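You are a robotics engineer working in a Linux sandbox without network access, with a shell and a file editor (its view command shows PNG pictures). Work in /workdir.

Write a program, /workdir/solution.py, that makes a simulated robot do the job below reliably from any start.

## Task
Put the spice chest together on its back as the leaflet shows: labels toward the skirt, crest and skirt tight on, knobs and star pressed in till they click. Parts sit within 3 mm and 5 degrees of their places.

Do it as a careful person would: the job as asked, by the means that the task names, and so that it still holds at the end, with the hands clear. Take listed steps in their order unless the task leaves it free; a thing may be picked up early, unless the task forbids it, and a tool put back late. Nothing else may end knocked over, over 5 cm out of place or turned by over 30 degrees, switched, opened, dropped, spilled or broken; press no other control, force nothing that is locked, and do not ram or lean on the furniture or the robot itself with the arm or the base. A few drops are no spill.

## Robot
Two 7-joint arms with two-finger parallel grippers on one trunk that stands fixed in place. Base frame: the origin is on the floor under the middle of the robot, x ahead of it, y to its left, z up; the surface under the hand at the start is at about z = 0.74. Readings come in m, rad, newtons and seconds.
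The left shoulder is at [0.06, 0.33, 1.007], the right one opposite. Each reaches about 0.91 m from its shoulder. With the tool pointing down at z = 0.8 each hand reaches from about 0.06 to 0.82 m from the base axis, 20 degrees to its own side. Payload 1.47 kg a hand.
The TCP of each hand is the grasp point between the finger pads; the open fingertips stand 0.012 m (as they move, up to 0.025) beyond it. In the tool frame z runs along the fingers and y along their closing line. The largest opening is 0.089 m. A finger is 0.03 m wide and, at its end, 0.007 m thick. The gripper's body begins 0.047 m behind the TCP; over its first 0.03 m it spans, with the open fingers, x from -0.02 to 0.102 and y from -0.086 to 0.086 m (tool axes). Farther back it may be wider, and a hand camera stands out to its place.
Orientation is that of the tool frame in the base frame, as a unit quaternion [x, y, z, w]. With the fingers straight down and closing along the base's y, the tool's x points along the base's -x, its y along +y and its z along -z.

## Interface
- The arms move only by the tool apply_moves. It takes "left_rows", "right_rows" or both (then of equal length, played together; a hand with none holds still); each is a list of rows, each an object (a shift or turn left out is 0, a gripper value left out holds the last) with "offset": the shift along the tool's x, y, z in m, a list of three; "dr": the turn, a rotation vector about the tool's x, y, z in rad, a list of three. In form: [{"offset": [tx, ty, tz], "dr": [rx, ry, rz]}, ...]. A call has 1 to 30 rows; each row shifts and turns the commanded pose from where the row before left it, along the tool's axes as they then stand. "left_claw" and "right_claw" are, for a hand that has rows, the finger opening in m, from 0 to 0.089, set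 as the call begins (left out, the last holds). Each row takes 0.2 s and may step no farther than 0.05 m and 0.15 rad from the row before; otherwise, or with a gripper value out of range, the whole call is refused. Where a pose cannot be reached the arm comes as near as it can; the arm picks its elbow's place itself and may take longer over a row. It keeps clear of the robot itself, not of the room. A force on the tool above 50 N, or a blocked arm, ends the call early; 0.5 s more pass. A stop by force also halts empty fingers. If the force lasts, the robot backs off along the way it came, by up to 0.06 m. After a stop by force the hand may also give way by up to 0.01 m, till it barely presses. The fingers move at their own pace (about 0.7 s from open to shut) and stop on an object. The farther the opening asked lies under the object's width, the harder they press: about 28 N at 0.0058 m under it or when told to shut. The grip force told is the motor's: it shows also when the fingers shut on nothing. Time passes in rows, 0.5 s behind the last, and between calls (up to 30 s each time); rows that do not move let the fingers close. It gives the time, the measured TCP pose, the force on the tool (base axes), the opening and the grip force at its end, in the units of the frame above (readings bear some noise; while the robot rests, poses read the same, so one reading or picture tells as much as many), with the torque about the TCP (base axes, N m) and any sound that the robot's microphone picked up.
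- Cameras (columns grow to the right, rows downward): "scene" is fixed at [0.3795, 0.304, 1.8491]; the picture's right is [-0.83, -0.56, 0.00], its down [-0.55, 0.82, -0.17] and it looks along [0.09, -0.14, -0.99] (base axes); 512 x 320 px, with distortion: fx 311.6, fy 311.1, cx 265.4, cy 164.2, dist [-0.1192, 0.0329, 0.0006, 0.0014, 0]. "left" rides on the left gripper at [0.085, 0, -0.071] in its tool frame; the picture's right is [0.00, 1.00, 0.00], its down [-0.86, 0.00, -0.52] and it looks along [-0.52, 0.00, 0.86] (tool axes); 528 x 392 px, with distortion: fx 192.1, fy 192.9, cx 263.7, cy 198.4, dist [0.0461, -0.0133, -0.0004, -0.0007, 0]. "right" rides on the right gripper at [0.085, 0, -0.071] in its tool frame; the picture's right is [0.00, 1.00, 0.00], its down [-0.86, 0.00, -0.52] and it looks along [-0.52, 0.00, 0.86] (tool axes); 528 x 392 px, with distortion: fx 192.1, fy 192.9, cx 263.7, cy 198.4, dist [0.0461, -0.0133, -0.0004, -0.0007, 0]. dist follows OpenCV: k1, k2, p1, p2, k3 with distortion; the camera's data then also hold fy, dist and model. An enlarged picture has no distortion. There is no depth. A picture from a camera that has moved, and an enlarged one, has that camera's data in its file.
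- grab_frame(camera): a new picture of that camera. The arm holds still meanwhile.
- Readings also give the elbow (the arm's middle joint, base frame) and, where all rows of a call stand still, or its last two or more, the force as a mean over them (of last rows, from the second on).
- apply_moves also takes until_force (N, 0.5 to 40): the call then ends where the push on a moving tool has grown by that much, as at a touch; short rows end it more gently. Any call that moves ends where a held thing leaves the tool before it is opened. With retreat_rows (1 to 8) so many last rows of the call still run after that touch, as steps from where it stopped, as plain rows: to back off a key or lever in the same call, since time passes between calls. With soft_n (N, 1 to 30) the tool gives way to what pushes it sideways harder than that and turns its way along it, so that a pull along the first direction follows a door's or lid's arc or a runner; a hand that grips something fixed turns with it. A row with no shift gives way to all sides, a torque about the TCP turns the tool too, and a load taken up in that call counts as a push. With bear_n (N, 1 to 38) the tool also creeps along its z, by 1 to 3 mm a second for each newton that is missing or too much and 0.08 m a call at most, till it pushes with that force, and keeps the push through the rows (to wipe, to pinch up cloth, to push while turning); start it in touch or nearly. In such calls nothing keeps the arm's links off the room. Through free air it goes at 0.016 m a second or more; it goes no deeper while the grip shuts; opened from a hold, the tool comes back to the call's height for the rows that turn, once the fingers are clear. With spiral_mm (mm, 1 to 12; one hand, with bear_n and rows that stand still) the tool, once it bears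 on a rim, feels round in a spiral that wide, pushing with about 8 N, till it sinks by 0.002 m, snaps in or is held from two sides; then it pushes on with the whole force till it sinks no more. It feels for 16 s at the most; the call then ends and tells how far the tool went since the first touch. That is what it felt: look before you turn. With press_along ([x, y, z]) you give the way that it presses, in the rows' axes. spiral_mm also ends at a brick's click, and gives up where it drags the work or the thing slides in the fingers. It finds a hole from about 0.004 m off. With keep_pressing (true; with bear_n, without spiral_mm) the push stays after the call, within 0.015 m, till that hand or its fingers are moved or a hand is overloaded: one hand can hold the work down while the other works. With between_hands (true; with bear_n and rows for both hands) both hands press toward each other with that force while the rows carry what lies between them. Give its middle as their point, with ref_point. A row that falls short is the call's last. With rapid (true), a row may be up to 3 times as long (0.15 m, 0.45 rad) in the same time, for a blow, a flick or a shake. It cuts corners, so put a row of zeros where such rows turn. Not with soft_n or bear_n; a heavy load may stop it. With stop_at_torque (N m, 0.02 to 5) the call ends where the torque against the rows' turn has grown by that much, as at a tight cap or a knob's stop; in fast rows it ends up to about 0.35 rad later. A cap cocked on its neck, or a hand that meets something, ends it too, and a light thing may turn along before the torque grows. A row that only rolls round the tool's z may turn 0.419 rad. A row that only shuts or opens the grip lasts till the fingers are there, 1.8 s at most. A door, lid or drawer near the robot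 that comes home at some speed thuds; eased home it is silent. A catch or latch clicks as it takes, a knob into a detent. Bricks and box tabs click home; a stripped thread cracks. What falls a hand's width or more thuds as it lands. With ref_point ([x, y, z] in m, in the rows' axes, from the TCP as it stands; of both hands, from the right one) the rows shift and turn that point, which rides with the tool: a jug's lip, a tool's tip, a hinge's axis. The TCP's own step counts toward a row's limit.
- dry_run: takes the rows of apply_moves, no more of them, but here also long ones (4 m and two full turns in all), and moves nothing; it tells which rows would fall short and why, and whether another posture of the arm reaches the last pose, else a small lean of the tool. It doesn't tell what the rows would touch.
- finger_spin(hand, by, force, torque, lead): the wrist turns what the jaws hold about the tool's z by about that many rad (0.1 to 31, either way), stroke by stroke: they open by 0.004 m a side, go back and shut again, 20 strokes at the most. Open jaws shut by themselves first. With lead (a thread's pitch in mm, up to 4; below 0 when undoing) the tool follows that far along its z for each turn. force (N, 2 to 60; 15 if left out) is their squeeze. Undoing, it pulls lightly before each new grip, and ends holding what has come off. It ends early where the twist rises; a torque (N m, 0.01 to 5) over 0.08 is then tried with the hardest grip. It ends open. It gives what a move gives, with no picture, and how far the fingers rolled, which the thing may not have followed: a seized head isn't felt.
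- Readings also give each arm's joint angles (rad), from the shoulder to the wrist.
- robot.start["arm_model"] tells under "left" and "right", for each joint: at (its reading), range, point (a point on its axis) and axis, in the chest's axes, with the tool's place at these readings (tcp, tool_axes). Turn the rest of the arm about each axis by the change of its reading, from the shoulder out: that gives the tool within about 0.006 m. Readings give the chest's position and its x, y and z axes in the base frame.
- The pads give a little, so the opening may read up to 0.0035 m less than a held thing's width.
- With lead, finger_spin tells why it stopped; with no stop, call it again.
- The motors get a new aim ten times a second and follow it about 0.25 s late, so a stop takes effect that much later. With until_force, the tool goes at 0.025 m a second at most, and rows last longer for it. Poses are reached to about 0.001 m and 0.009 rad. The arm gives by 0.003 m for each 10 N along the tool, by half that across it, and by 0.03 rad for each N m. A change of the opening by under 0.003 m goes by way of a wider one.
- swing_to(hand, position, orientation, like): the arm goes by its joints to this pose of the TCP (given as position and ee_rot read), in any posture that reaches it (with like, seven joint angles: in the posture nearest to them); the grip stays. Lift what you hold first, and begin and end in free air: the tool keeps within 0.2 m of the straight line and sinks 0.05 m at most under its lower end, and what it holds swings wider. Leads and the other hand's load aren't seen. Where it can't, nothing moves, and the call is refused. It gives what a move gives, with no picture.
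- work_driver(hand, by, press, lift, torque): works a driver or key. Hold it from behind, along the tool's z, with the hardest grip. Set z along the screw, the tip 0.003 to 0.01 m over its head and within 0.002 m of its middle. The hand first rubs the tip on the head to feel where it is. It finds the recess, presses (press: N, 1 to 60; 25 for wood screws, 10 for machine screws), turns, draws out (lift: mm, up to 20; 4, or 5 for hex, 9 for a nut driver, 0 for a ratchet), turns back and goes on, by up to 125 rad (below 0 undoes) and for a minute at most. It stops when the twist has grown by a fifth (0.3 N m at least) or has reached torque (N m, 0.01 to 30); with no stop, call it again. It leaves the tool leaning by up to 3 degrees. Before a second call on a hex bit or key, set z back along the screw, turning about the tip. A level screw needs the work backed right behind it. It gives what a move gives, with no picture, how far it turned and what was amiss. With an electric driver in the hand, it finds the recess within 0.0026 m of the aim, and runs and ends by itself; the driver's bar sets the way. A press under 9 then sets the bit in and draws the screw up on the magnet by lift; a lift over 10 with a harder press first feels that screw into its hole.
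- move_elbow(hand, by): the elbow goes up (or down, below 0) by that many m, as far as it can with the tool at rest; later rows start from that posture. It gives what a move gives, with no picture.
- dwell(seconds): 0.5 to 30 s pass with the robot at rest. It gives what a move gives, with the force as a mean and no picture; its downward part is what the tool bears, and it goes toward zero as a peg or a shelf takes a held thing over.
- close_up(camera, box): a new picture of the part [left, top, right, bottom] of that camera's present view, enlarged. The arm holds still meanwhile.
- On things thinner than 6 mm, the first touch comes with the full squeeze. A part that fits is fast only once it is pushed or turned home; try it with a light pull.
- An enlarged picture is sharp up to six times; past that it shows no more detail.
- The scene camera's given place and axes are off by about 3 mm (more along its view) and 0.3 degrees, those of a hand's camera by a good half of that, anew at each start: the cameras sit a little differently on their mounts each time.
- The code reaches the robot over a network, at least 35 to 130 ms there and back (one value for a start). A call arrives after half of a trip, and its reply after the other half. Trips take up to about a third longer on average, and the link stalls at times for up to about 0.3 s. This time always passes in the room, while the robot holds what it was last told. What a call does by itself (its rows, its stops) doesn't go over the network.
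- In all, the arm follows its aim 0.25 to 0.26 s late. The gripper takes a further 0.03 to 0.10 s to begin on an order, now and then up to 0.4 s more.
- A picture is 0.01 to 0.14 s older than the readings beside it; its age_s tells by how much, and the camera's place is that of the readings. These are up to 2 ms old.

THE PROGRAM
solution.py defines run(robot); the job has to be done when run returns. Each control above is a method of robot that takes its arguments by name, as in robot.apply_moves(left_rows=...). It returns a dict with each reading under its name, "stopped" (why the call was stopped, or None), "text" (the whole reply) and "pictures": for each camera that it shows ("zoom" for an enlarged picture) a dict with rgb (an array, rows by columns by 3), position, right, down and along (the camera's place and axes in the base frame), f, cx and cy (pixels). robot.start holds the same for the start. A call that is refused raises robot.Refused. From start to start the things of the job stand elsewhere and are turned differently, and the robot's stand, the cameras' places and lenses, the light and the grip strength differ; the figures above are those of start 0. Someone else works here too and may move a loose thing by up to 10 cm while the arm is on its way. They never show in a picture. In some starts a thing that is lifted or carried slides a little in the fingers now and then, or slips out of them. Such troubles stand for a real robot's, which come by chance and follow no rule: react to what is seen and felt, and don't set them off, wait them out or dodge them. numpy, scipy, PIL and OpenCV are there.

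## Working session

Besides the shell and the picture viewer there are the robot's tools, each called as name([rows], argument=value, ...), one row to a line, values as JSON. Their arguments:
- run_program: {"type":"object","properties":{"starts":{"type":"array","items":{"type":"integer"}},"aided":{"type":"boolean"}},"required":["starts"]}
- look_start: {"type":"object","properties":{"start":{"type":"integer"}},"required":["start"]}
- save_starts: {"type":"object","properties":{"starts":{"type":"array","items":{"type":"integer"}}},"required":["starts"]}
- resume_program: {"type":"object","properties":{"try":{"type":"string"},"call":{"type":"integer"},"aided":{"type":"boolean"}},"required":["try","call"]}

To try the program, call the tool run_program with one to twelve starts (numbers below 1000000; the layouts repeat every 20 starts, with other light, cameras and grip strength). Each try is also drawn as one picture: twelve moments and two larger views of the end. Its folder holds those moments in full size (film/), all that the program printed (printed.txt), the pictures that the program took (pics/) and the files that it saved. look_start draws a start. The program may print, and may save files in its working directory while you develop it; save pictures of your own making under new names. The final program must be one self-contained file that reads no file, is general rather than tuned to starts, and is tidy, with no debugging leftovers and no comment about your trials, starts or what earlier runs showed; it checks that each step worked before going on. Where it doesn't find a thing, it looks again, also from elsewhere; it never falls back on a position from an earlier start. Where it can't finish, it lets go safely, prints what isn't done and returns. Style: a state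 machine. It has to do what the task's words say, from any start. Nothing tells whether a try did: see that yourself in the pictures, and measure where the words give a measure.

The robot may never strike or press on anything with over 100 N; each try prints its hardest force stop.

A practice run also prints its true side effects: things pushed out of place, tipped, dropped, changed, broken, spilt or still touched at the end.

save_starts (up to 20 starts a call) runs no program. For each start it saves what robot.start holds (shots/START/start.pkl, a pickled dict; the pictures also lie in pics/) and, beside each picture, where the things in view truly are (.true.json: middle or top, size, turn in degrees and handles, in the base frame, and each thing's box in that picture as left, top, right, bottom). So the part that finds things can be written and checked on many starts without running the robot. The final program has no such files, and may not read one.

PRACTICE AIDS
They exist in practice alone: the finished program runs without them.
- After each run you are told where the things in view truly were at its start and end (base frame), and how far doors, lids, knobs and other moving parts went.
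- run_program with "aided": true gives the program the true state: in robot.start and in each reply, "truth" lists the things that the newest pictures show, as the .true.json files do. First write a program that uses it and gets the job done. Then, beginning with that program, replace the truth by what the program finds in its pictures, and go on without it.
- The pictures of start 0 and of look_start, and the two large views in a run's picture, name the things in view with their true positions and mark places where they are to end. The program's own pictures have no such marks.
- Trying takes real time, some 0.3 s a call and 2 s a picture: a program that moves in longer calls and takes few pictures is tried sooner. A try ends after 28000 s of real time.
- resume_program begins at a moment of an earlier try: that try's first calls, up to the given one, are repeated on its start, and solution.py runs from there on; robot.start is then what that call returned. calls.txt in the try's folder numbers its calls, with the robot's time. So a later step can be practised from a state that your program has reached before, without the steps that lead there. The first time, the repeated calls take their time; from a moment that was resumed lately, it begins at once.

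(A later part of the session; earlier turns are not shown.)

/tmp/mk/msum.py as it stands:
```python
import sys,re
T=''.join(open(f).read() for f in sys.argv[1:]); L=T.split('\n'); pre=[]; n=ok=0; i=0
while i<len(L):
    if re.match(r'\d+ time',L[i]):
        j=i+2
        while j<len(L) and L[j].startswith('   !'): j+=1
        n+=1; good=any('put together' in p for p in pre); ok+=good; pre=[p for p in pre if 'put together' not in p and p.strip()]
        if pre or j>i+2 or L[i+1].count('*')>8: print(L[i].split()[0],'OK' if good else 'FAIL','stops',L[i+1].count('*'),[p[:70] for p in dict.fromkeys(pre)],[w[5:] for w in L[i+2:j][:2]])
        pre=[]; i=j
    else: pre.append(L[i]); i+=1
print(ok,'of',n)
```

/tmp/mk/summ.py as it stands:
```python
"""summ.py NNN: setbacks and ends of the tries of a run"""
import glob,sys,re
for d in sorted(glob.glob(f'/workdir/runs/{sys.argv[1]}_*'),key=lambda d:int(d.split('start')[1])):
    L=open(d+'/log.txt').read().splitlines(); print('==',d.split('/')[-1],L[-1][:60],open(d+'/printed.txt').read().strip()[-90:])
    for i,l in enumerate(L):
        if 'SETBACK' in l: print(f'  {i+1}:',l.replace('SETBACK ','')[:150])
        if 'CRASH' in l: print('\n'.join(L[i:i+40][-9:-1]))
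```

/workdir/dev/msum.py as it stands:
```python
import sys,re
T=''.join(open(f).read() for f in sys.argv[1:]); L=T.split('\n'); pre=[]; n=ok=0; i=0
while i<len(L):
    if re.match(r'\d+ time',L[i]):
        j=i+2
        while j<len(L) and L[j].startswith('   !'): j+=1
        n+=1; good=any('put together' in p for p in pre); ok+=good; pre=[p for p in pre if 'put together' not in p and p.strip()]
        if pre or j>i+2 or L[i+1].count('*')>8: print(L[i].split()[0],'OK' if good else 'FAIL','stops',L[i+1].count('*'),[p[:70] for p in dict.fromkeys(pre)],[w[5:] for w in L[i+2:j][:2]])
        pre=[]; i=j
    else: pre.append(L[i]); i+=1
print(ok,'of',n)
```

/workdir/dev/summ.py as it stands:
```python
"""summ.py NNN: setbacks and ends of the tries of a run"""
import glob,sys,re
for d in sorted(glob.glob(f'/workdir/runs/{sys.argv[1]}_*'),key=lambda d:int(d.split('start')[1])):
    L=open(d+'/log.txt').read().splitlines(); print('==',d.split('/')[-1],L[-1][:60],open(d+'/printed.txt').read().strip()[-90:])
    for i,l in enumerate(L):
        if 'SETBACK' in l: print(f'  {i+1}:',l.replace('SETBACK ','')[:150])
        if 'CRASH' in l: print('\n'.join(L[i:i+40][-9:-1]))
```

run_program(starts=[81,82,84,85,87,88,89,92,93,95,96,97], aided=true)

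```text
start 81: the program ran to its end; ended at 759 s after 468 calls; force stops 0; side effects: none; picture: runs/024_start81/film.png
truly, at the start (base frame, m): black spice chest case middle [0.615, 0.235, 0.771], turned -90.0 degrees; long slotted divider middle [0.754, 0.535, 0.776], turned -90.0 degrees; short slotted divider middle [0.666, 0.535, 0.776], turned -90.0 degrees; short slotted divider middle [0.71, 0.535, 0.776], turned -90.0 degrees; red spice drawer middle [0.746, 0.2, 0.774], turned 133.0 degrees; yellow spice drawer middle [0.568, -0.144, 0.774], turned -63.0 degrees; green spice drawer middle [0.68, -0.011, 0.774], turned 93.0 degrees; blue spice drawer middle [0.474, 0.1, 0.774], turned 96.0 degrees; cream spice drawer middle [0.771, -0.04, 0.774], turned 85.0 degrees; brown spice drawer middle [0.592, -0.016, 0.774], turned -144.0 degrees; arched crest board middle [0.552, 0.502, 0.748], turned 97.0 degrees; scalloped skirt board middle [0.448, 0.511, 0.748], turned 83.0 degrees; wooden drawer knob middle [0.745, -0.106, 0.754], turned -44.0 degrees; wooden drawer knob middle [0.474, 0.209, 0.754], turned 155.0 degrees; wooden drawer knob middle [0.799, 0.094, 0.754], turned 77.0 degrees; wooden drawer knob middle [0.753, -0.158, 0.754], turned -69.0 degrees
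truly, at the end (base frame, m): black spice chest case middle [0.638, 0.315, 0.771], turned -168.0 degrees; long slotted divider middle [0.639, 0.315, 0.774], turned -168.0 degrees; short slotted divider middle [0.669, 0.322, 0.774], turned -78.0 degrees; short slotted divider middle [0.607, 0.309, 0.774], turned -78.0 degrees; red spice drawer middle [0.706, 0.303, 0.78], turned -167.0 degrees; yellow spice drawer middle [0.643, 0.29, 0.78], turned -168.0 degrees; green spice drawer middle [0.582, 0.276, 0.78], turned -168.0 degrees; blue spice drawer middle [0.695, 0.355, 0.78], turned -167.0 degrees; cream spice drawer middle [0.633, 0.342, 0.78], turned -167.0 degrees; brown spice drawer middle [0.571, 0.328, 0.78], turned -167.0 degrees; arched crest board middle [0.658, 0.229, 0.748], turned -168.0 degrees; scalloped skirt board middle [0.621, 0.392, 0.748], turned 12.0 degrees; wooden drawer knob middle [0.644, 0.286, 0.821], turned -51.0 degrees; wooden drawer knob middle [0.583, 0.272, 0.821], turned 169.0 degrees; wooden drawer knob middle [0.707, 0.299, 0.821], turned 63.0 degrees; wooden drawer knob middle [0.633, 0.338, 0.821], turned -49.0 degrees
The spice chest is put together.

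start 82: the program ran to its end; ended at 784 s after 474 calls; force stops 0; side effects: none; picture: runs/024_start82/film.png
truly, at the start (base frame, m): black spice chest case middle [0.497, 0.199, 0.771], turned 170.0 degrees; long slotted divider middle [0.704, 0.485, 0.776], turned -90.0 degrees; short slotted divider middle [0.616, 0.485, 0.776], turned -90.0 degrees; short slotted divider middle [0.66, 0.485, 0.776], turned -90.0 degrees; red spice drawer middle [0.681, 0.084, 0.774], turned 77.0 degrees; yellow spice drawer middle [0.578, -0.256, 0.774], turned 91.0 degrees; green spice drawer middle [0.699, 0.201, 0.774], turned 84.0 degrees; blue spice drawer middle [0.508, 0.059, 0.774], turned 63.0 degrees; cream spice drawer middle [0.846, -0.16, 0.774], turned -180.0 degrees; brown spice drawer middle [0.583, -0.03, 0.774], turned 91.0 degrees; arched crest board middle [0.519, 0.486, 0.748], turned -96.0 degrees; scalloped skirt board middle [0.418, 0.502, 0.748], turned -97.0 degrees; wooden drawer knob middle [0.69, -0.189, 0.754], turned 18.0 degrees; wooden drawer knob middle [0.367, -0.092, 0.754], turned -92.0 degrees; wooden drawer knob middle [0.547, -0.089, 0.754], turned -74.0 degrees; wooden drawer knob middle [0.393, 0.079, 0.748], turned -150.0 degrees
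truly, at the end (base frame, m): black spice chest case middle [0.511, 0.243, 0.771], turned 85.0 degrees; long slotted divider middle [0.511, 0.243, 0.774], turned 85.0 degrees; short slotted divider middle [0.514, 0.274, 0.774], turned -5.0 degrees; short slotted divider middle [0.508, 0.211, 0.774], turned 175.0 degrees; red spice drawer middle [0.542, 0.304, 0.78], turned -95.0 degrees; yellow spice drawer middle [0.537, 0.241, 0.78], turned -94.0 degrees; green spice drawer middle [0.532, 0.178, 0.78], turned -95.0 degrees; blue spice drawer middle [0.49, 0.308, 0.78], turned -94.0 degrees; cream spice drawer middle [0.484, 0.245, 0.78], turned -95.0 degrees; brown spice drawer middle [0.479, 0.183, 0.78], turned -95.0 degrees; arched crest board middle [0.599, 0.236, 0.748], turned -95.0 degrees; scalloped skirt board middle [0.432, 0.25, 0.748], turned 85.0 degrees; wooden drawer knob middle [0.546, 0.304, 0.821], turned 112.0 degrees; wooden drawer knob middle [0.494, 0.308, 0.821], turned -100.0 degrees; wooden drawer knob middle [0.488, 0.245, 0.821], turned -60.0 degrees; wooden drawer knob middle [0.483, 0.182, 0.821], turned -39.0 degrees
The spice chest is put together.

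start 84: the program ran to its end; ended at 803 s after 475 calls; force stops 2, the hardest at 76 N; side effects: none; picture: runs/024_start84/film.png
truly, at the start (base frame, m): black spice chest case middle [0.606, 0.148, 0.771], turned -88.0 degrees; long slotted divider middle [0.754, 0.385, 0.776], turned -90.0 degrees; short slotted divider middle [0.666, 0.385, 0.776], turned -90.0 degrees; short slotted divider middle [0.71, 0.385, 0.776], turned -90.0 degrees; red spice drawer middle [0.691, -0.227, 0.774], turned 12.0 degrees; yellow spice drawer middle [0.593, -0.303, 0.774], turned 127.0 degrees; green spice drawer middle [0.462, 0.15, 0.774], turned -165.0 degrees; blue spice drawer middle [0.753, 0.036, 0.774], turned -99.0 degrees; cream spice drawer middle [0.807, -0.202, 0.774], turned -107.0 degrees; brown spice drawer middle [0.752, -0.101, 0.774], turned -14.0 degrees; arched crest board middle [0.577, 0.394, 0.748], turned -96.0 degrees; scalloped skirt board middle [0.485, 0.376, 0.748], turned -85.0 degrees; wooden drawer knob middle [0.574, -0.098, 0.754], turned -158.0 degrees; wooden drawer knob middle [0.428, -0.298, 0.754], turned -98.0 degrees; wooden drawer knob middle [0.502, -0.043, 0.754], turned 159.0 degrees; wooden drawer knob middle [0.592, -0.018, 0.754], turned 35.0 degrees
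truly, at the end (base frame, m): black spice chest case middle [0.54, 0.152, 0.771], turned 0.0 degrees; long slotted divider middle [0.54, 0.152, 0.774], turned 0.0 degrees; short slotted divider middle [0.571, 0.152, 0.774], turned -90.0 degrees; short slotted divider middle [0.508, 0.152, 0.774], turned -90.0 degrees; red spice drawer middle [0.476, 0.179, 0.78], turned 0.0 degrees; yellow spice drawer middle [0.54, 0.179, 0.78], turned 0.0 degrees; green spice drawer middle [0.602, 0.179, 0.78], turned 0.0 degrees; blue spice drawer middle [0.476, 0.126, 0.78], turned 0.0 degrees; cream spice drawer middle [0.539, 0.126, 0.78], turned 0.0 degrees; brown spice drawer middle [0.603, 0.126, 0.78], turned 0.0 degrees; arched crest board middle [0.539, 0.241, 0.748], turned 0.0 degrees; scalloped skirt board middle [0.54, 0.074, 0.748], turned -180.0 degrees; wooden drawer knob middle [0.539, 0.13, 0.821], turned -150.0 degrees; wooden drawer knob middle [0.476, 0.183, 0.821], turned -110.0 degrees; wooden drawer knob middle [0.476, 0.13, 0.821], turned 146.0 degrees; wooden drawer knob middle [0.603, 0.13, 0.821], turned 46.0 degrees
The spice chest is put together.

start 85: the program ran to its end; ended at 755 s after 443 calls; force stops 0; side effects: none; picture: runs/024_start85/film.png
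truly, at the start (base frame, m): black spice chest case middle [0.634, 0.19, 0.771], turned -91.0 degrees; long slotted divider middle [0.754, 0.485, 0.776], turned -90.0 degrees; short slotted divider middle [0.666, 0.485, 0.776], turned -90.0 degrees; short slotted divider middle [0.71, 0.485, 0.776], turned -90.0 degrees; red spice drawer middle [0.881, -0.086, 0.774], turned -41.0 degrees; yellow spice drawer middle [0.557, -0.225, 0.774], turned 88.0 degrees; green spice drawer middle [0.688, 0.013, 0.774], turned 102.0 degrees; blue spice drawer middle [0.608, -0.013, 0.774], turned -91.0 degrees; cream spice drawer middle [0.885, -0.181, 0.774], turned -121.0 degrees; brown spice drawer middle [0.577, -0.11, 0.774], turned -4.0 degrees; arched crest board middle [0.566, 0.469, 0.748], turned -85.0 degrees; scalloped skirt board middle [0.465, 0.537, 0.748], turned -101.0 degrees; wooden drawer knob middle [0.445, 0.156, 0.754], turned 31.0 degrees; wooden drawer knob middle [0.747, -0.042, 0.754], turned 176.0 degrees; wooden drawer knob middle [0.526, 0.048, 0.754], turned -79.0 degrees; wooden drawer knob middle [0.668, -0.084, 0.754], turned 49.0 degrees
truly, at the end (base frame, m): black spice chest case middle [0.562, 0.244, 0.771], turned -166.0 degrees; long slotted divider middle [0.563, 0.244, 0.774], turned 14.0 degrees; short slotted divider middle [0.593, 0.252, 0.774], turned -76.0 degrees; short slotted divider middle [0.532, 0.237, 0.774], turned -76.0 degrees; red spice drawer middle [0.496, 0.254, 0.78], turned 14.0 degrees; yellow spice drawer middle [0.556, 0.27, 0.78], turned 14.0 degrees; green spice drawer middle [0.618, 0.286, 0.78], turned 14.0 degrees; blue spice drawer middle [0.508, 0.203, 0.78], turned 14.0 degrees; cream spice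 drawer middle [0.569, 0.219, 0.78], turned 15.0 degrees; brown spice drawer middle [0.631, 0.234, 0.78], turned 14.0 degrees; arched crest board middle [0.541, 0.33, 0.748], turned 14.0 degrees; scalloped skirt board middle [0.582, 0.168, 0.748], turned -166.0 degrees; wooden drawer knob middle [0.507, 0.207, 0.821], turned 30.0 degrees; wooden drawer knob middle [0.63, 0.238, 0.821], turned 47.0 degrees; wooden drawer knob middle [0.495, 0.258, 0.821], turned -173.0 degrees; wooden drawer knob middle [0.568, 0.223, 0.821], turned -82.0 degrees
The spice chest is put together.

start 87: the program ran to its end; ended at 868 s after 525 calls; force stops 0; side effects: none; picture: runs/024_start87/film.png
truly, at the start (base frame, m): black spice chest case middle [0.687, 0.173, 0.771], turned -174.0 degrees; long slotted divider middle [0.754, 0.385, 0.776], turned -90.0 degrees; short slotted divider middle [0.666, 0.385, 0.776], turned -90.0 degrees; short slotted divider middle [0.71, 0.385, 0.776], turned -90.0 degrees; red spice drawer middle [0.568, 0.04, 0.774], turned 15.0 degrees; yellow spice drawer middle [0.505, -0.36, 0.774], turned 81.0 degrees; green spice drawer middle [0.751, -0.039, 0.774], turned 10.0 degrees; blue spice drawer middle [0.661, -0.057, 0.774], turned -5.0 degrees; cream spice drawer middle [0.765, -0.127, 0.774], turned 124.0 degrees; brown spice drawer middle [0.672, -0.249, 0.774], turned 55.0 degrees; arched crest board middle [0.589, 0.384, 0.748], turned -94.0 degrees; scalloped skirt board middle [0.465, 0.378, 0.748], turned -77.0 degrees; wooden drawer knob middle [0.665, -0.332, 0.754], turned 14.0 degrees; wooden drawer knob middle [0.544, -0.149, 0.754], turned -64.0 degrees; wooden drawer knob middle [0.427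, -0.335, 0.754], turned -153.0 degrees; wooden drawer knob middle [0.803, -0.302, 0.754], turned -64.0 degrees
truly, at the end (base frame, m): black spice chest case middle [0.588, 0.117, 0.771], turned 150.0 degrees; long slotted divider middle [0.588, 0.116, 0.774], turned -30.0 degrees; short slotted divider middle [0.561, 0.132, 0.774], turned -120.0 degrees; short slotted divider middle [0.615, 0.101, 0.774], turned -120.0 degrees; red spice drawer middle [0.546, 0.17, 0.78], turned -30.0 degrees; yellow spice drawer middle [0.601, 0.14, 0.78], turned -30.0 degrees; green spice drawer middle [0.656, 0.107, 0.78], turned -30.0 degrees; blue spice drawer middle [0.52, 0.125, 0.78], turned -30.0 degrees; cream spice drawer middle [0.575, 0.093, 0.78], turned -30.0 degrees; brown spice drawer middle [0.63, 0.062, 0.78], turned -30.0 degrees; arched crest board middle [0.632, 0.193, 0.748], turned -30.0 degrees; scalloped skirt board middle [0.549, 0.048, 0.748], turned 150.0 degrees; wooden drawer knob middle [0.603, 0.143, 0.821], turned 57.0 degrees; wooden drawer knob middle [0.577, 0.097, 0.821], turned -121.0 degrees; wooden drawer knob middle [0.658, 0.111, 0.821], turned -125.0 degrees; wooden drawer knob middle [0.548, 0.174, 0.821], turned -55.0 degrees
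The spice chest is put together.

start 88: the program ran to its end; ended at 1019 s after 585 calls; force stops 0; side effects: none; picture: runs/024_start88/film.png
truly, at the start (base frame, m): black spice chest case middle [0.684, 0.152, 0.771], turned -89.0 degrees; long slotted divider middle [0.804, 0.385, 0.776], turned -90.0 degrees; short slotted divider middle [0.716, 0.385, 0.776], turned -90.0 degrees; short slotted divider middle [0.76, 0.385, 0.776], turned -90.0 degrees; red spice drawer middle [0.694, -0.205, 0.774], turned -100.0 degrees; yellow spice drawer middle [0.695, -0.29, 0.774], turned 15.0 degrees; green spice drawer middle [0.509, -0.05, 0.774], turned -135.0 degrees; blue spice drawer middle [0.758, -0.022, 0.774], turned 14.0 degrees; cream spice drawer middle [0.784, -0.218, 0.774], turned 169.0 degrees; brown spice drawer middle [0.655, -0.07, 0.774], turned -14.0 degrees; arched crest board middle [0.637, 0.381, 0.748], turned -88.0 degrees; scalloped skirt board middle [0.538, 0.432, 0.748], turned -85.0 degrees; wooden drawer knob middle [0.574, 0.216, 0.754], turned -148.0 degrees; wooden drawer knob middle [0.545, 0.15, 0.754], turned 110.0 degrees; wooden drawer knob middle [0.636, -0.135, 0.754], turned -98.0 degrees; wooden drawer knob middle [0.53, 0.095, 0.754], turned 113.0 degrees
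truly, at the end (base frame, m): black spice chest case middle [0.572, 0.149, 0.771], turned -1.0 degrees; long slotted divider middle [0.571, 0.149, 0.774], turned -1.0 degrees; short slotted divider middle [0.603, 0.149, 0.774], turned -91.0 degrees; short slotted divider middle [0.54, 0.15, 0.774], turned -91.0 degrees; red spice drawer middle [0.509, 0.177, 0.78], turned -1.0 degrees; yellow spice drawer middle [0.572, 0.176, 0.78], turned -1.0 degrees; green spice drawer middle [0.635, 0.175, 0.78], turned 0.0 degrees; blue spice drawer middle [0.508, 0.124, 0.78], turned -1.0 degrees; cream spice drawer middle [0.571, 0.123, 0.78], turned -1.0 degrees; brown spice drawer middle [0.634, 0.122, 0.78], turned -1.0 degrees; arched crest board middle [0.573, 0.237, 0.748], turned -1.0 degrees; scalloped skirt board middle [0.571, 0.071, 0.748], turned 179.0 degrees; wooden drawer knob middle [0.634, 0.126, 0.821], turned -173.0 degrees; wooden drawer knob middle [0.571, 0.127, 0.821], turned 117.0 degrees; wooden drawer knob middle [0.509, 0.181, 0.821], turned -97.0 degrees; wooden drawer knob middle [0.572, 0.18, 0.821], turned 122.0 degrees
The spice chest is put together.

start 89: the program ran to its end; ended at 658 s after 436 calls; force stops 0; side effects: none; picture: runs/024_start89/film.png
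truly, at the start (base frame, m): black spice chest case middle [0.617, 0.203, 0.771], turned -110.0 degrees; long slotted divider middle [0.754, 0.485, 0.776], turned -90.0 degrees; short slotted divider middle [0.666, 0.485, 0.776], turned -90.0 degrees; short slotted divider middle [0.71, 0.485, 0.776], turned -90.0 degrees; red spice drawer middle [0.678, -0.039, 0.774], turned -101.0 degrees; yellow spice drawer middle [0.575, -0.117, 0.774], turned -140.0 degrees; green spice drawer middle [0.819, -0.159, 0.774], turned -171.0 degrees; blue spice drawer middle [0.594, 0.011, 0.774], turned -93.0 degrees; cream spice drawer middle [0.677, -0.141, 0.774], turned -51.0 degrees; brown spice drawer middle [0.785, 0.057, 0.774], turned 84.0 degrees; arched crest board middle [0.551, 0.464, 0.748], turned -67.0 degrees; scalloped skirt board middle [0.426, 0.491, 0.748], turned -86.0 degrees; wooden drawer knob middle [0.509, 0.029, 0.754], turned 131.0 degrees; wooden drawer knob middle [0.825, -0.019, 0.754], turned -148.0 degrees; wooden drawer knob middle [0.478, 0.125, 0.754], turned 81.0 degrees; wooden drawer knob middle [0.737, -0.012, 0.754], turned -101.0 degrees
truly, at the end (base frame, m): black spice chest case middle [0.604, 0.257, 0.771], turned 180.0 degrees; long slotted divider middle [0.603, 0.257, 0.774], turned 180.0 degrees; short slotted divider middle [0.635, 0.257, 0.774], turned -90.0 degrees; short slotted divider middle [0.572, 0.258, 0.774], turned -90.0 degrees; red spice drawer middle [0.54, 0.284, 0.78], turned -1.0 degrees; yellow spice drawer middle [0.604, 0.284, 0.78], turned 0.0 degrees; green spice drawer middle [0.667, 0.284, 0.78], turned 0.0 degrees; blue spice drawer middle [0.54, 0.232, 0.78], turned 0.0 degrees; cream spice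 drawer middle [0.603, 0.231, 0.78], turned 0.0 degrees; brown spice drawer middle [0.667, 0.23, 0.78], turned 0.0 degrees; arched crest board middle [0.604, 0.346, 0.748], turned 0.0 degrees; scalloped skirt board middle [0.603, 0.179, 0.748], turned 180.0 degrees; wooden drawer knob middle [0.603, 0.235, 0.821], turned 146.0 degrees; wooden drawer knob middle [0.604, 0.288, 0.821], turned -154.0 degrees; wooden drawer knob middle [0.54, 0.236, 0.821], turned 92.0 degrees; wooden drawer knob middle [0.54, 0.288, 0.821], turned -61.0 degrees
The spice chest is put together.

start 92: the program ran to its end; ended at 733 s after 449 calls; force stops 0; side effects: none; picture: runs/024_start92/film.png
truly, at the start (base frame, m): black spice chest case middle [0.566, 0.157, 0.771], turned 96.0 degrees; long slotted divider middle [0.704, 0.485, 0.776], turned -90.0 degrees; short slotted divider middle [0.616, 0.485, 0.776], turned -90.0 degrees; short slotted divider middle [0.66, 0.485, 0.776], turned -90.0 degrees; red spice drawer middle [0.558, -0.196, 0.774], turned 19.0 degrees; yellow spice drawer middle [0.555, -0.088, 0.774], turned -92.0 degrees; green spice drawer middle [0.7, 0.008, 0.774], turned 9.0 degrees; blue spice drawer middle [0.42, 0.255, 0.774], turned 73.0 degrees; cream spice drawer middle [0.792, -0.085, 0.774], turned 126.0 degrees; brown spice drawer middle [0.687, -0.106, 0.774], turned 89.0 degrees; arched crest board middle [0.509, 0.494, 0.748], turned -90.0 degrees; scalloped skirt board middle [0.427, 0.519, 0.748], turned 88.0 degrees; wooden drawer knob middle [0.439, 0.063, 0.754], turned 102.0 degrees; wooden drawer knob middle [0.681, 0.087, 0.754], turned -132.0 degrees; wooden drawer knob middle [0.542, -0.148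, 0.75], turned 99.0 degrees; wooden drawer knob middle [0.362, -0.143, 0.754], turned -53.0 degrees
truly, at the end (base frame, m): black spice chest case middle [0.535, 0.218, 0.771], turned 97.0 degrees; long slotted divider middle [0.535, 0.218, 0.774], turned -83.0 degrees; short slotted divider middle [0.531, 0.249, 0.774], turned -173.0 degrees; short slotted divider middle [0.539, 0.187, 0.774], turned -173.0 degrees; red spice drawer middle [0.517, 0.152, 0.78], turned 98.0 degrees; yellow spice drawer middle [0.508, 0.215, 0.78], turned 97.0 degrees; green spice drawer middle [0.501, 0.278, 0.78], turned 98.0 degrees; blue spice drawer middle [0.569, 0.159, 0.78], turned 97.0 degrees; cream spice drawer middle [0.561, 0.222, 0.78], turned 98.0 degrees; brown spice drawer middle [0.554, 0.284, 0.78], turned 98.0 degrees; arched crest board middle [0.447, 0.206, 0.748], turned 97.0 degrees; scalloped skirt board middle [0.613, 0.228, 0.748], turned -83.0 degrees; wooden drawer knob middle [0.513, 0.152, 0.821], turned 107.0 degrees; wooden drawer knob middle [0.565, 0.159, 0.821], turned -119.0 degrees; wooden drawer knob middle [0.557, 0.221, 0.821], turned 138.0 degrees; wooden drawer knob middle [0.497, 0.277, 0.821], turned -41.0 degrees
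The spice chest is put together.

start 93: the program ran to its end; ended at 1048 s after 625 calls; force stops 0; side effects: none; picture: runs/024_start93/film.png
truly, at the start (base frame, m): black spice chest case middle [0.567, 0.205, 0.771], turned -85.0 degrees; long slotted divider middle [0.704, 0.485, 0.776], turned -90.0 degrees; short slotted divider middle [0.616, 0.485, 0.776], turned -90.0 degrees; short slotted divider middle [0.66, 0.485, 0.776], turned -90.0 degrees; red spice drawer middle [0.875, -0.043, 0.774], turned -18.0 degrees; yellow spice drawer middle [0.599, -0.188, 0.774], turned -120.0 degrees; green spice drawer middle [0.479, 0.038, 0.774], turned 154.0 degrees; blue spice drawer middle [0.432, 0.25, 0.774], turned -95.0 degrees; cream spice drawer middle [0.756, -0.172, 0.774], turned 18.0 degrees; brown spice drawer middle [0.544, -0.047, 0.774], turned -161.0 degrees; arched crest board middle [0.532, 0.491, 0.748], turned -107.0 degrees; scalloped skirt board middle [0.42, 0.479, 0.748], turned 93.0 degrees; wooden drawer knob middle [0.445, 0.109, 0.754], turned 141.0 degrees; wooden drawer knob middle [0.705, 0.153, 0.754], turned -31.0 degrees; wooden drawer knob middle [0.674, -0.109, 0.754], turned 75.0 degrees; wooden drawer knob middle [0.682, 0.015, 0.754], turned -69.0 degrees
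truly, at the end (base frame, m): black spice chest case middle [0.54, 0.232, 0.771], turned 91.0 degrees; short slotted divider middle [0.54, 0.263, 0.774], turned 1.0 degrees; short slotted divider middle [0.541, 0.2, 0.774], turned -179.0 degrees; red spice drawer middle [0.514, 0.168, 0.78], turned 91.0 degrees; yellow spice drawer middle [0.514, 0.23, 0.78], turned 91.0 degrees; green spice drawer middle [0.514, 0.294, 0.78], turned 91.0 degrees; blue spice drawer middle [0.568, 0.168, 0.78], turned 91.0 degrees; cream spice drawer middle [0.567, 0.232, 0.78], turned 91.0 degrees; brown spice drawer middle [0.566, 0.295, 0.78], turned 91.0 degrees; arched crest board middle [0.452, 0.23, 0.748], turned 91.0 degrees; scalloped skirt board middle [0.619, 0.232, 0.748], turned -89.0 degrees; wooden drawer knob middle [0.51, 0.168, 0.821], turned 144.0 degrees; wooden drawer knob middle [0.564, 0.168, 0.821], turned -41.0 degrees; wooden drawer knob middle [0.562, 0.295, 0.821], turned 88.0 degrees; wooden drawer knob middle [0.51, 0.23, 0.821], turned -77.0 degrees; wooden drawer knob middle [0.51, 0.294, 0.821], turned 124.0 degrees
Not done: star

start 95: the program ran to its end; ended at 1036 s after 590 calls; force stops 0; side effects: spice knob on the floor; picture: runs/024_start95/film.png
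truly, at the start (base frame, m): black spice chest case middle [0.548, 0.289, 0.771], turned 170.0 degrees; long slotted divider middle [0.754, 0.585, 0.776], turned -90.0 degrees; short slotted divider middle [0.666, 0.585, 0.776], turned -90.0 degrees; short slotted divider middle [0.71, 0.585, 0.776], turned -90.0 degrees; red spice drawer middle [0.656, 0.096, 0.774], turned -22.0 degrees; yellow spice drawer middle [0.728, 0.319, 0.774], turned 76.0 degrees; green spice drawer middle [0.852, 0.004, 0.774], turned -33.0 degrees; blue spice drawer middle [0.758, 0.22, 0.774], turned -99.0 degrees; cream spice drawer middle [0.723, -0.001, 0.774], turned -159.0 degrees; brown spice drawer middle [0.625, -0.023, 0.774], turned 179.0 degrees; arched crest board middle [0.46, 0.572, 0.748], turned -91.0 degrees; scalloped skirt board middle [0.63, 0.435, 0.748], turned 172.0 degrees; wooden drawer knob middle [0.445, 0.162, 0.754], turned -25.0 degrees; wooden drawer knob middle [0.412, 0.081, 0.754], turned -162.0 degrees; wooden drawer knob middle [0.612, -0.078, 0.754], turned 28.0 degrees; wooden drawer knob middle [0.56, 0.148, 0.754], turned -32.0 degrees
truly, at the end (base frame, m): black spice chest case middle [0.572, 0.261, 0.771], turned -179.0 degrees; long slotted divider middle [0.572, 0.261, 0.774], turned -179.0 degrees; short slotted divider middle [0.604, 0.262, 0.774], turned -89.0 degrees; short slotted divider middle [0.541, 0.261, 0.774], turned -89.0 degrees; red spice drawer middle [0.509, 0.287, 0.78], turned 1.0 degrees; yellow spice drawer middle [0.571, 0.288, 0.78], turned 1.0 degrees; green spice drawer middle [0.635, 0.289, 0.78], turned 1.0 degrees; blue spice drawer middle [0.51, 0.234, 0.78], turned 1.0 degrees; cream spice drawer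 middle [0.573, 0.235, 0.78], turned 1.0 degrees; brown spice drawer middle [0.636, 0.236, 0.78], turned 1.0 degrees; arched crest board middle [0.571, 0.351, 0.748], turned 1.0 degrees; scalloped skirt board middle [0.574, 0.183, 0.748], turned -179.0 degrees; wooden drawer knob middle [0.509, 0.238, 0.821], turned -22.0 degrees; wooden drawer knob middle [0.509, 0.291, 0.821], turned -162.0 degrees; wooden drawer knob middle [0.635, 0.24, 0.821], turned 26.0 degrees; wooden drawer knob middle [0.573, 0.239, 0.821], turned -45.0 degrees
Not done: knob

start 96: the program ran to its end; ended at 746 s after 463 calls; force stops 0; side effects: none; picture: runs/024_start96/film.png
truly, at the start (base frame, m): black spice chest case middle [0.668, 0.124, 0.771], turned -84.0 degrees; long slotted divider middle [0.754, 0.435, 0.776], turned -90.0 degrees; short slotted divider middle [0.666, 0.435, 0.776], turned -90.0 degrees; short slotted divider middle [0.71, 0.435, 0.776], turned -90.0 degrees; red spice drawer middle [0.671, -0.158, 0.774], turned -51.0 degrees; yellow spice drawer middle [0.615, -0.245, 0.774], turned -90.0 degrees; green spice drawer middle [0.7, -0.066, 0.774], turned -108.0 degrees; blue spice drawer middle [0.51, 0.009, 0.774], turned -2.0 degrees; cream spice drawer middle [0.883, -0.104, 0.774], turned -78.0 degrees; brown spice drawer middle [0.793, -0.176, 0.774], turned -165.0 degrees; arched crest board middle [0.598, 0.367, 0.748], turned -92.0 degrees; scalloped skirt board middle [0.46, 0.378, 0.748], turned -125.0 degrees; wooden drawer knob middle [0.637, -0.053, 0.754], turned -55.0 degrees; wooden drawer knob middle [0.428, -0.174, 0.754], turned -45.0 degrees; wooden drawer knob middle [0.424, 0.056, 0.754], turned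 -15.0 degrees; wooden drawer knob middle [0.472, 0.072, 0.754], turned -106.0 degrees
truly, at the end (base frame, m): black spice chest case middle [0.621, 0.168, 0.771], turned -165.0 degrees; long slotted divider middle [0.621, 0.168, 0.774], turned -165.0 degrees; short slotted divider middle [0.652, 0.177, 0.774], turned -75.0 degrees; short slotted divider middle [0.59, 0.16, 0.774], turned -75.0 degrees; red spice drawer middle [0.553, 0.177, 0.78], turned 16.0 degrees; yellow spice drawer middle [0.615, 0.194, 0.78], turned 15.0 degrees; green spice drawer middle [0.675, 0.211, 0.78], turned 16.0 degrees; blue spice drawer middle [0.568, 0.126, 0.78], turned 15.0 degrees; cream spice drawer middle [0.628, 0.142, 0.78], turned 15.0 degrees; brown spice drawer middle [0.69, 0.16, 0.78], turned 15.0 degrees; arched crest board middle [0.598, 0.253, 0.748], turned 15.0 degrees; scalloped skirt board middle [0.642, 0.092, 0.748], turned -165.0 degrees; wooden drawer knob middle [0.552, 0.181, 0.821], turned -13.0 degrees; wooden drawer knob middle [0.614, 0.198, 0.821], turned -58.0 degrees; wooden drawer knob middle [0.627, 0.146, 0.821], turned -24.0 degrees; wooden drawer knob middle [0.566, 0.13, 0.821], turned -116.0 degrees
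The spice chest is put together.

start 97: the program ran to its end; ended at 875 s after 535 calls; force stops 0; side effects: none; picture: runs/024_start97/film.png
truly, at the start (base frame, m): black spice chest case middle [0.418, 0.255, 0.771], turned 3.0 degrees; long slotted divider middle [0.604, 0.485, 0.776], turned -90.0 degrees; short slotted divider middle [0.516, 0.485, 0.776], turned -90.0 degrees; short slotted divider middle [0.56, 0.485, 0.776], turned -90.0 degrees; red spice drawer middle [0.656, -0.091, 0.774], turned 19.0 degrees; yellow spice drawer middle [0.45, -0.183, 0.774], turned 17.0 degrees; green spice drawer middle [0.572, 0.114, 0.774], turned -11.0 degrees; blue spice drawer middle [0.406, 0.102, 0.774], turned 164.0 degrees; cream spice drawer middle [0.564, -0.024, 0.774], turned 8.0 degrees; brown spice drawer middle [0.425, -0.07, 0.774], turned 173.0 degrees; arched crest board middle [0.436, 0.458, 0.748], turned -83.0 degrees; scalloped skirt board middle [0.302, 0.489, 0.748], turned -94.0 degrees; wooden drawer knob middle [0.733, -0.144, 0.754], turned 73.0 degrees; wooden drawer knob middle [0.532, -0.079, 0.754], turned 8.0 degrees; wooden drawer knob middle [0.305, -0.261, 0.754], turned -5.0 degrees; wooden drawer knob middle [0.476, 0.009, 0.754], turned -91.0 degrees
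truly, at the end (base frame, m): black spice chest case middle [0.445, 0.231, 0.771], turned -30.0 degrees; long slotted divider middle [0.446, 0.232, 0.774], turned -30.0 degrees; short slotted divider middle [0.418, 0.248, 0.774], turned -120.0 degrees; short slotted divider middle [0.473, 0.215, 0.774], turned -120.0 degrees; red spice drawer middle [0.405, 0.286, 0.78], turned -30.0 degrees; yellow spice drawer middle [0.459, 0.255, 0.78], turned -30.0 degrees; green spice drawer middle [0.514, 0.222, 0.78], turned -30.0 degrees; blue spice drawer middle [0.377, 0.241, 0.78], turned -30.0 degrees; cream spice drawer middle [0.432, 0.209, 0.78], turned -30.0 degrees; brown spice drawer middle [0.487, 0.177, 0.78], turned -31.0 degrees; arched crest board middle [0.49, 0.308, 0.748], turned -30.0 degrees; scalloped skirt board middle [0.406, 0.164, 0.748], turned 150.0 degrees; wooden drawer knob middle [0.379, 0.244, 0.821], turned 89.0 degrees; wooden drawer knob middle [0.516, 0.226, 0.821], turned 13.0 degrees; wooden drawer knob middle [0.407, 0.29, 0.821], turned 12.0 degrees; wooden drawer knob middle [0.489, 0.18, 0.821], turned -94.0 degrees
The spice chest is put together.
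```

```bash
cd /workdir; python dev/summ.py 024 | cut -c1-220; cd dev; python msum.py /tmp/m1.txt /tmp/m2.txt | tail -30 | cut -c1-200
```

```text
== 024_start81 [ 759 c468] cpu 76.78 wall 1405.83 The spice chest is put together.
  30: [ 113 c52] long divider : one end is caught on the rim
== 024_start82 [ 784 c474] cpu 76.23 wall 1446.19 The spice chest is put together.
  73: [ 207 c99] short divider : it does not go in
== 024_start84 [ 803 c475] cpu 97.50 wall 1392.97 The spice chest is put together.
  168: [ 345 c200] green drawer : the fingers met something on the way
  309: [ 565 c337] knob : the left arm was stopped: stopped in row 7 (left hand): the force on the tool passed its limit at 57 N (the readings are from after
  389: [ 648 c388] knob : the left arm was stopped: stopped in row 10 (left hand): the force on the tool passed its limit at 76 N (the readings are from afte
== 024_start85 [ 755 c443] cpu 67.71 wall 1346.27 The spice chest is put together.
  45: [ 136 c70] long divider : one end is caught on the rim
== 024_start87 [ 868 c525] cpu 101.01 wall 1529.18 The spice chest is put together.
  38: [ 134 c64] case : it met something on the way down
  55: [ 169 c85] case : it met something on the way down
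  282: [ 538 c323] red drawer : the fingers met something on the way
== 024_start88 [1019 c585] cpu 145.62 wall 1743.73 The spice chest is put together.
== 024_start89 [ 658 c436] cpu 68.72 wall 1217.29 The spice chest is put together.
== 024_start92 [ 733 c448] cpu 89.92 wall 1336.89 The spice chest is put together.
  7: [  61 c28] case : it is not where it was
== 024_start93 [1048 c624] cpu 139.41 wall 1801.68 Not done: star
  438: [ 728 c442] star : it is no longer in its place
  452: [ 764 c461] star : it is not in its place
  465: [ 805 c484] star : it is not in its place
  479: [ 848 c507] star : it is not in its place
  492: [ 888 c530] star : it is not in its place
  505: [ 927 c553] star : it is not in its place
  518: [ 965 c576] star : it is not in its place
  531: [1005 c599] star : it is not in its place
  544: [1044 c622] star : it is not in its place
== 024_start95 [1036 c590] cpu 165.50 wall 1722.17 Not done: knob
  380: [ 622 c398] knob : the left arm was stopped: stopped in row 11 (left hand): the held thing left the tool; the commanded pose is now the measured one
  382: [ 624 c400] knob : it has slipped out of the fingers
  409: [ 715 c446] knob : it is not to be seen
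  414: [ 753 c469] knob : it is not to be seen
  419: [ 804 c493] knob : it is not to be seen
  424: [ 863 c517] knob : it is not to be seen
  429: [ 922 c541] knob : it is not to be seen
  434: [ 971 c565] knob : it is not to be seen
  439: [1022 c589] knob : it is not to be seen
== 024_start96 [ 746 c463] cpu 79.61 wall 1341.82 The spice chest is put together.
  10: [  64 c31] star : it is not where it was
== 024_start97 [ 875 c535] cpu 122.35 wall 1580.96 The spice chest is put together.
  60: [ 148 c84] short divider : it met something above its place
  62: [ 150 c86] short divider : it has slipped out of the fingers
  91: [ 211 c119] crest : the left arm was stopped: stopped in row 3 (left hand): the held thing left the tool; the commanded pose is now the measured one
  93: [ 213 c121] crest : it has slipped out of the fingers
  133: [ 277 c165] blue drawer : it met something on the way down
  138: [ 290 c171] blue drawer : it is no longer held as it was
  140: [ 292 c173] blue drawer : it has slipped out of the fingers
  408: [ 701 c441] knob : it is not to be seen
216 OK stops 2 [] ['CARRY skirt rows left hits 40.5 unknown -28.0 at [721.  50. 768.] tool [620.0, 68.1, 794.9, -180.0, 0.0]']
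233 OK stops 3 ['knob: it had to be pushed free'] []
237 OK stops 0 [] ['GRIP knob rows right hits 6.7 unknown -11.5 at [303.   9. 751.] tool [282.0, 9.3, 776.5, -40.1, 0.0]']
43 of 43
```

```bash
cd /workdir; wc -l src/*.py; cat dev/lg.sh; ls; ls -d runs/* 2>/dev/null | tail -3
```

```text
    28 src/00_head.py
    91 src/10_geometry.py
    75 src/20_kinematics.py
   265 src/30_shapes.py
   327 src/40_vision.py
    64 src/45_calibration.py
   186 src/50_arm.py
   163 src/55_parts.py
   356 src/60_scene.py
   369 src/65_planner.py
    84 src/70_pilot.py
   692 src/80_job.py
  2700 total
#!/bin/bash
# lg.sh RUN from,to
sed -n "$2p" /workdir/runs/$1/log.txt | sed 's/stopped in row \([0-9]*\) ([a-z]* hand): the force on the tool changed by as much/STOP\1/; s/     */ /g; s/\. apply/./; s/-0\.0/0/g; s/0\.0\([ )]\)/0\1/g' | cut -c1-${3:-150}
dev
pics
runs
shots
solution.py
src
start0
runs/024_start95
runs/024_start96
runs/024_start97
```

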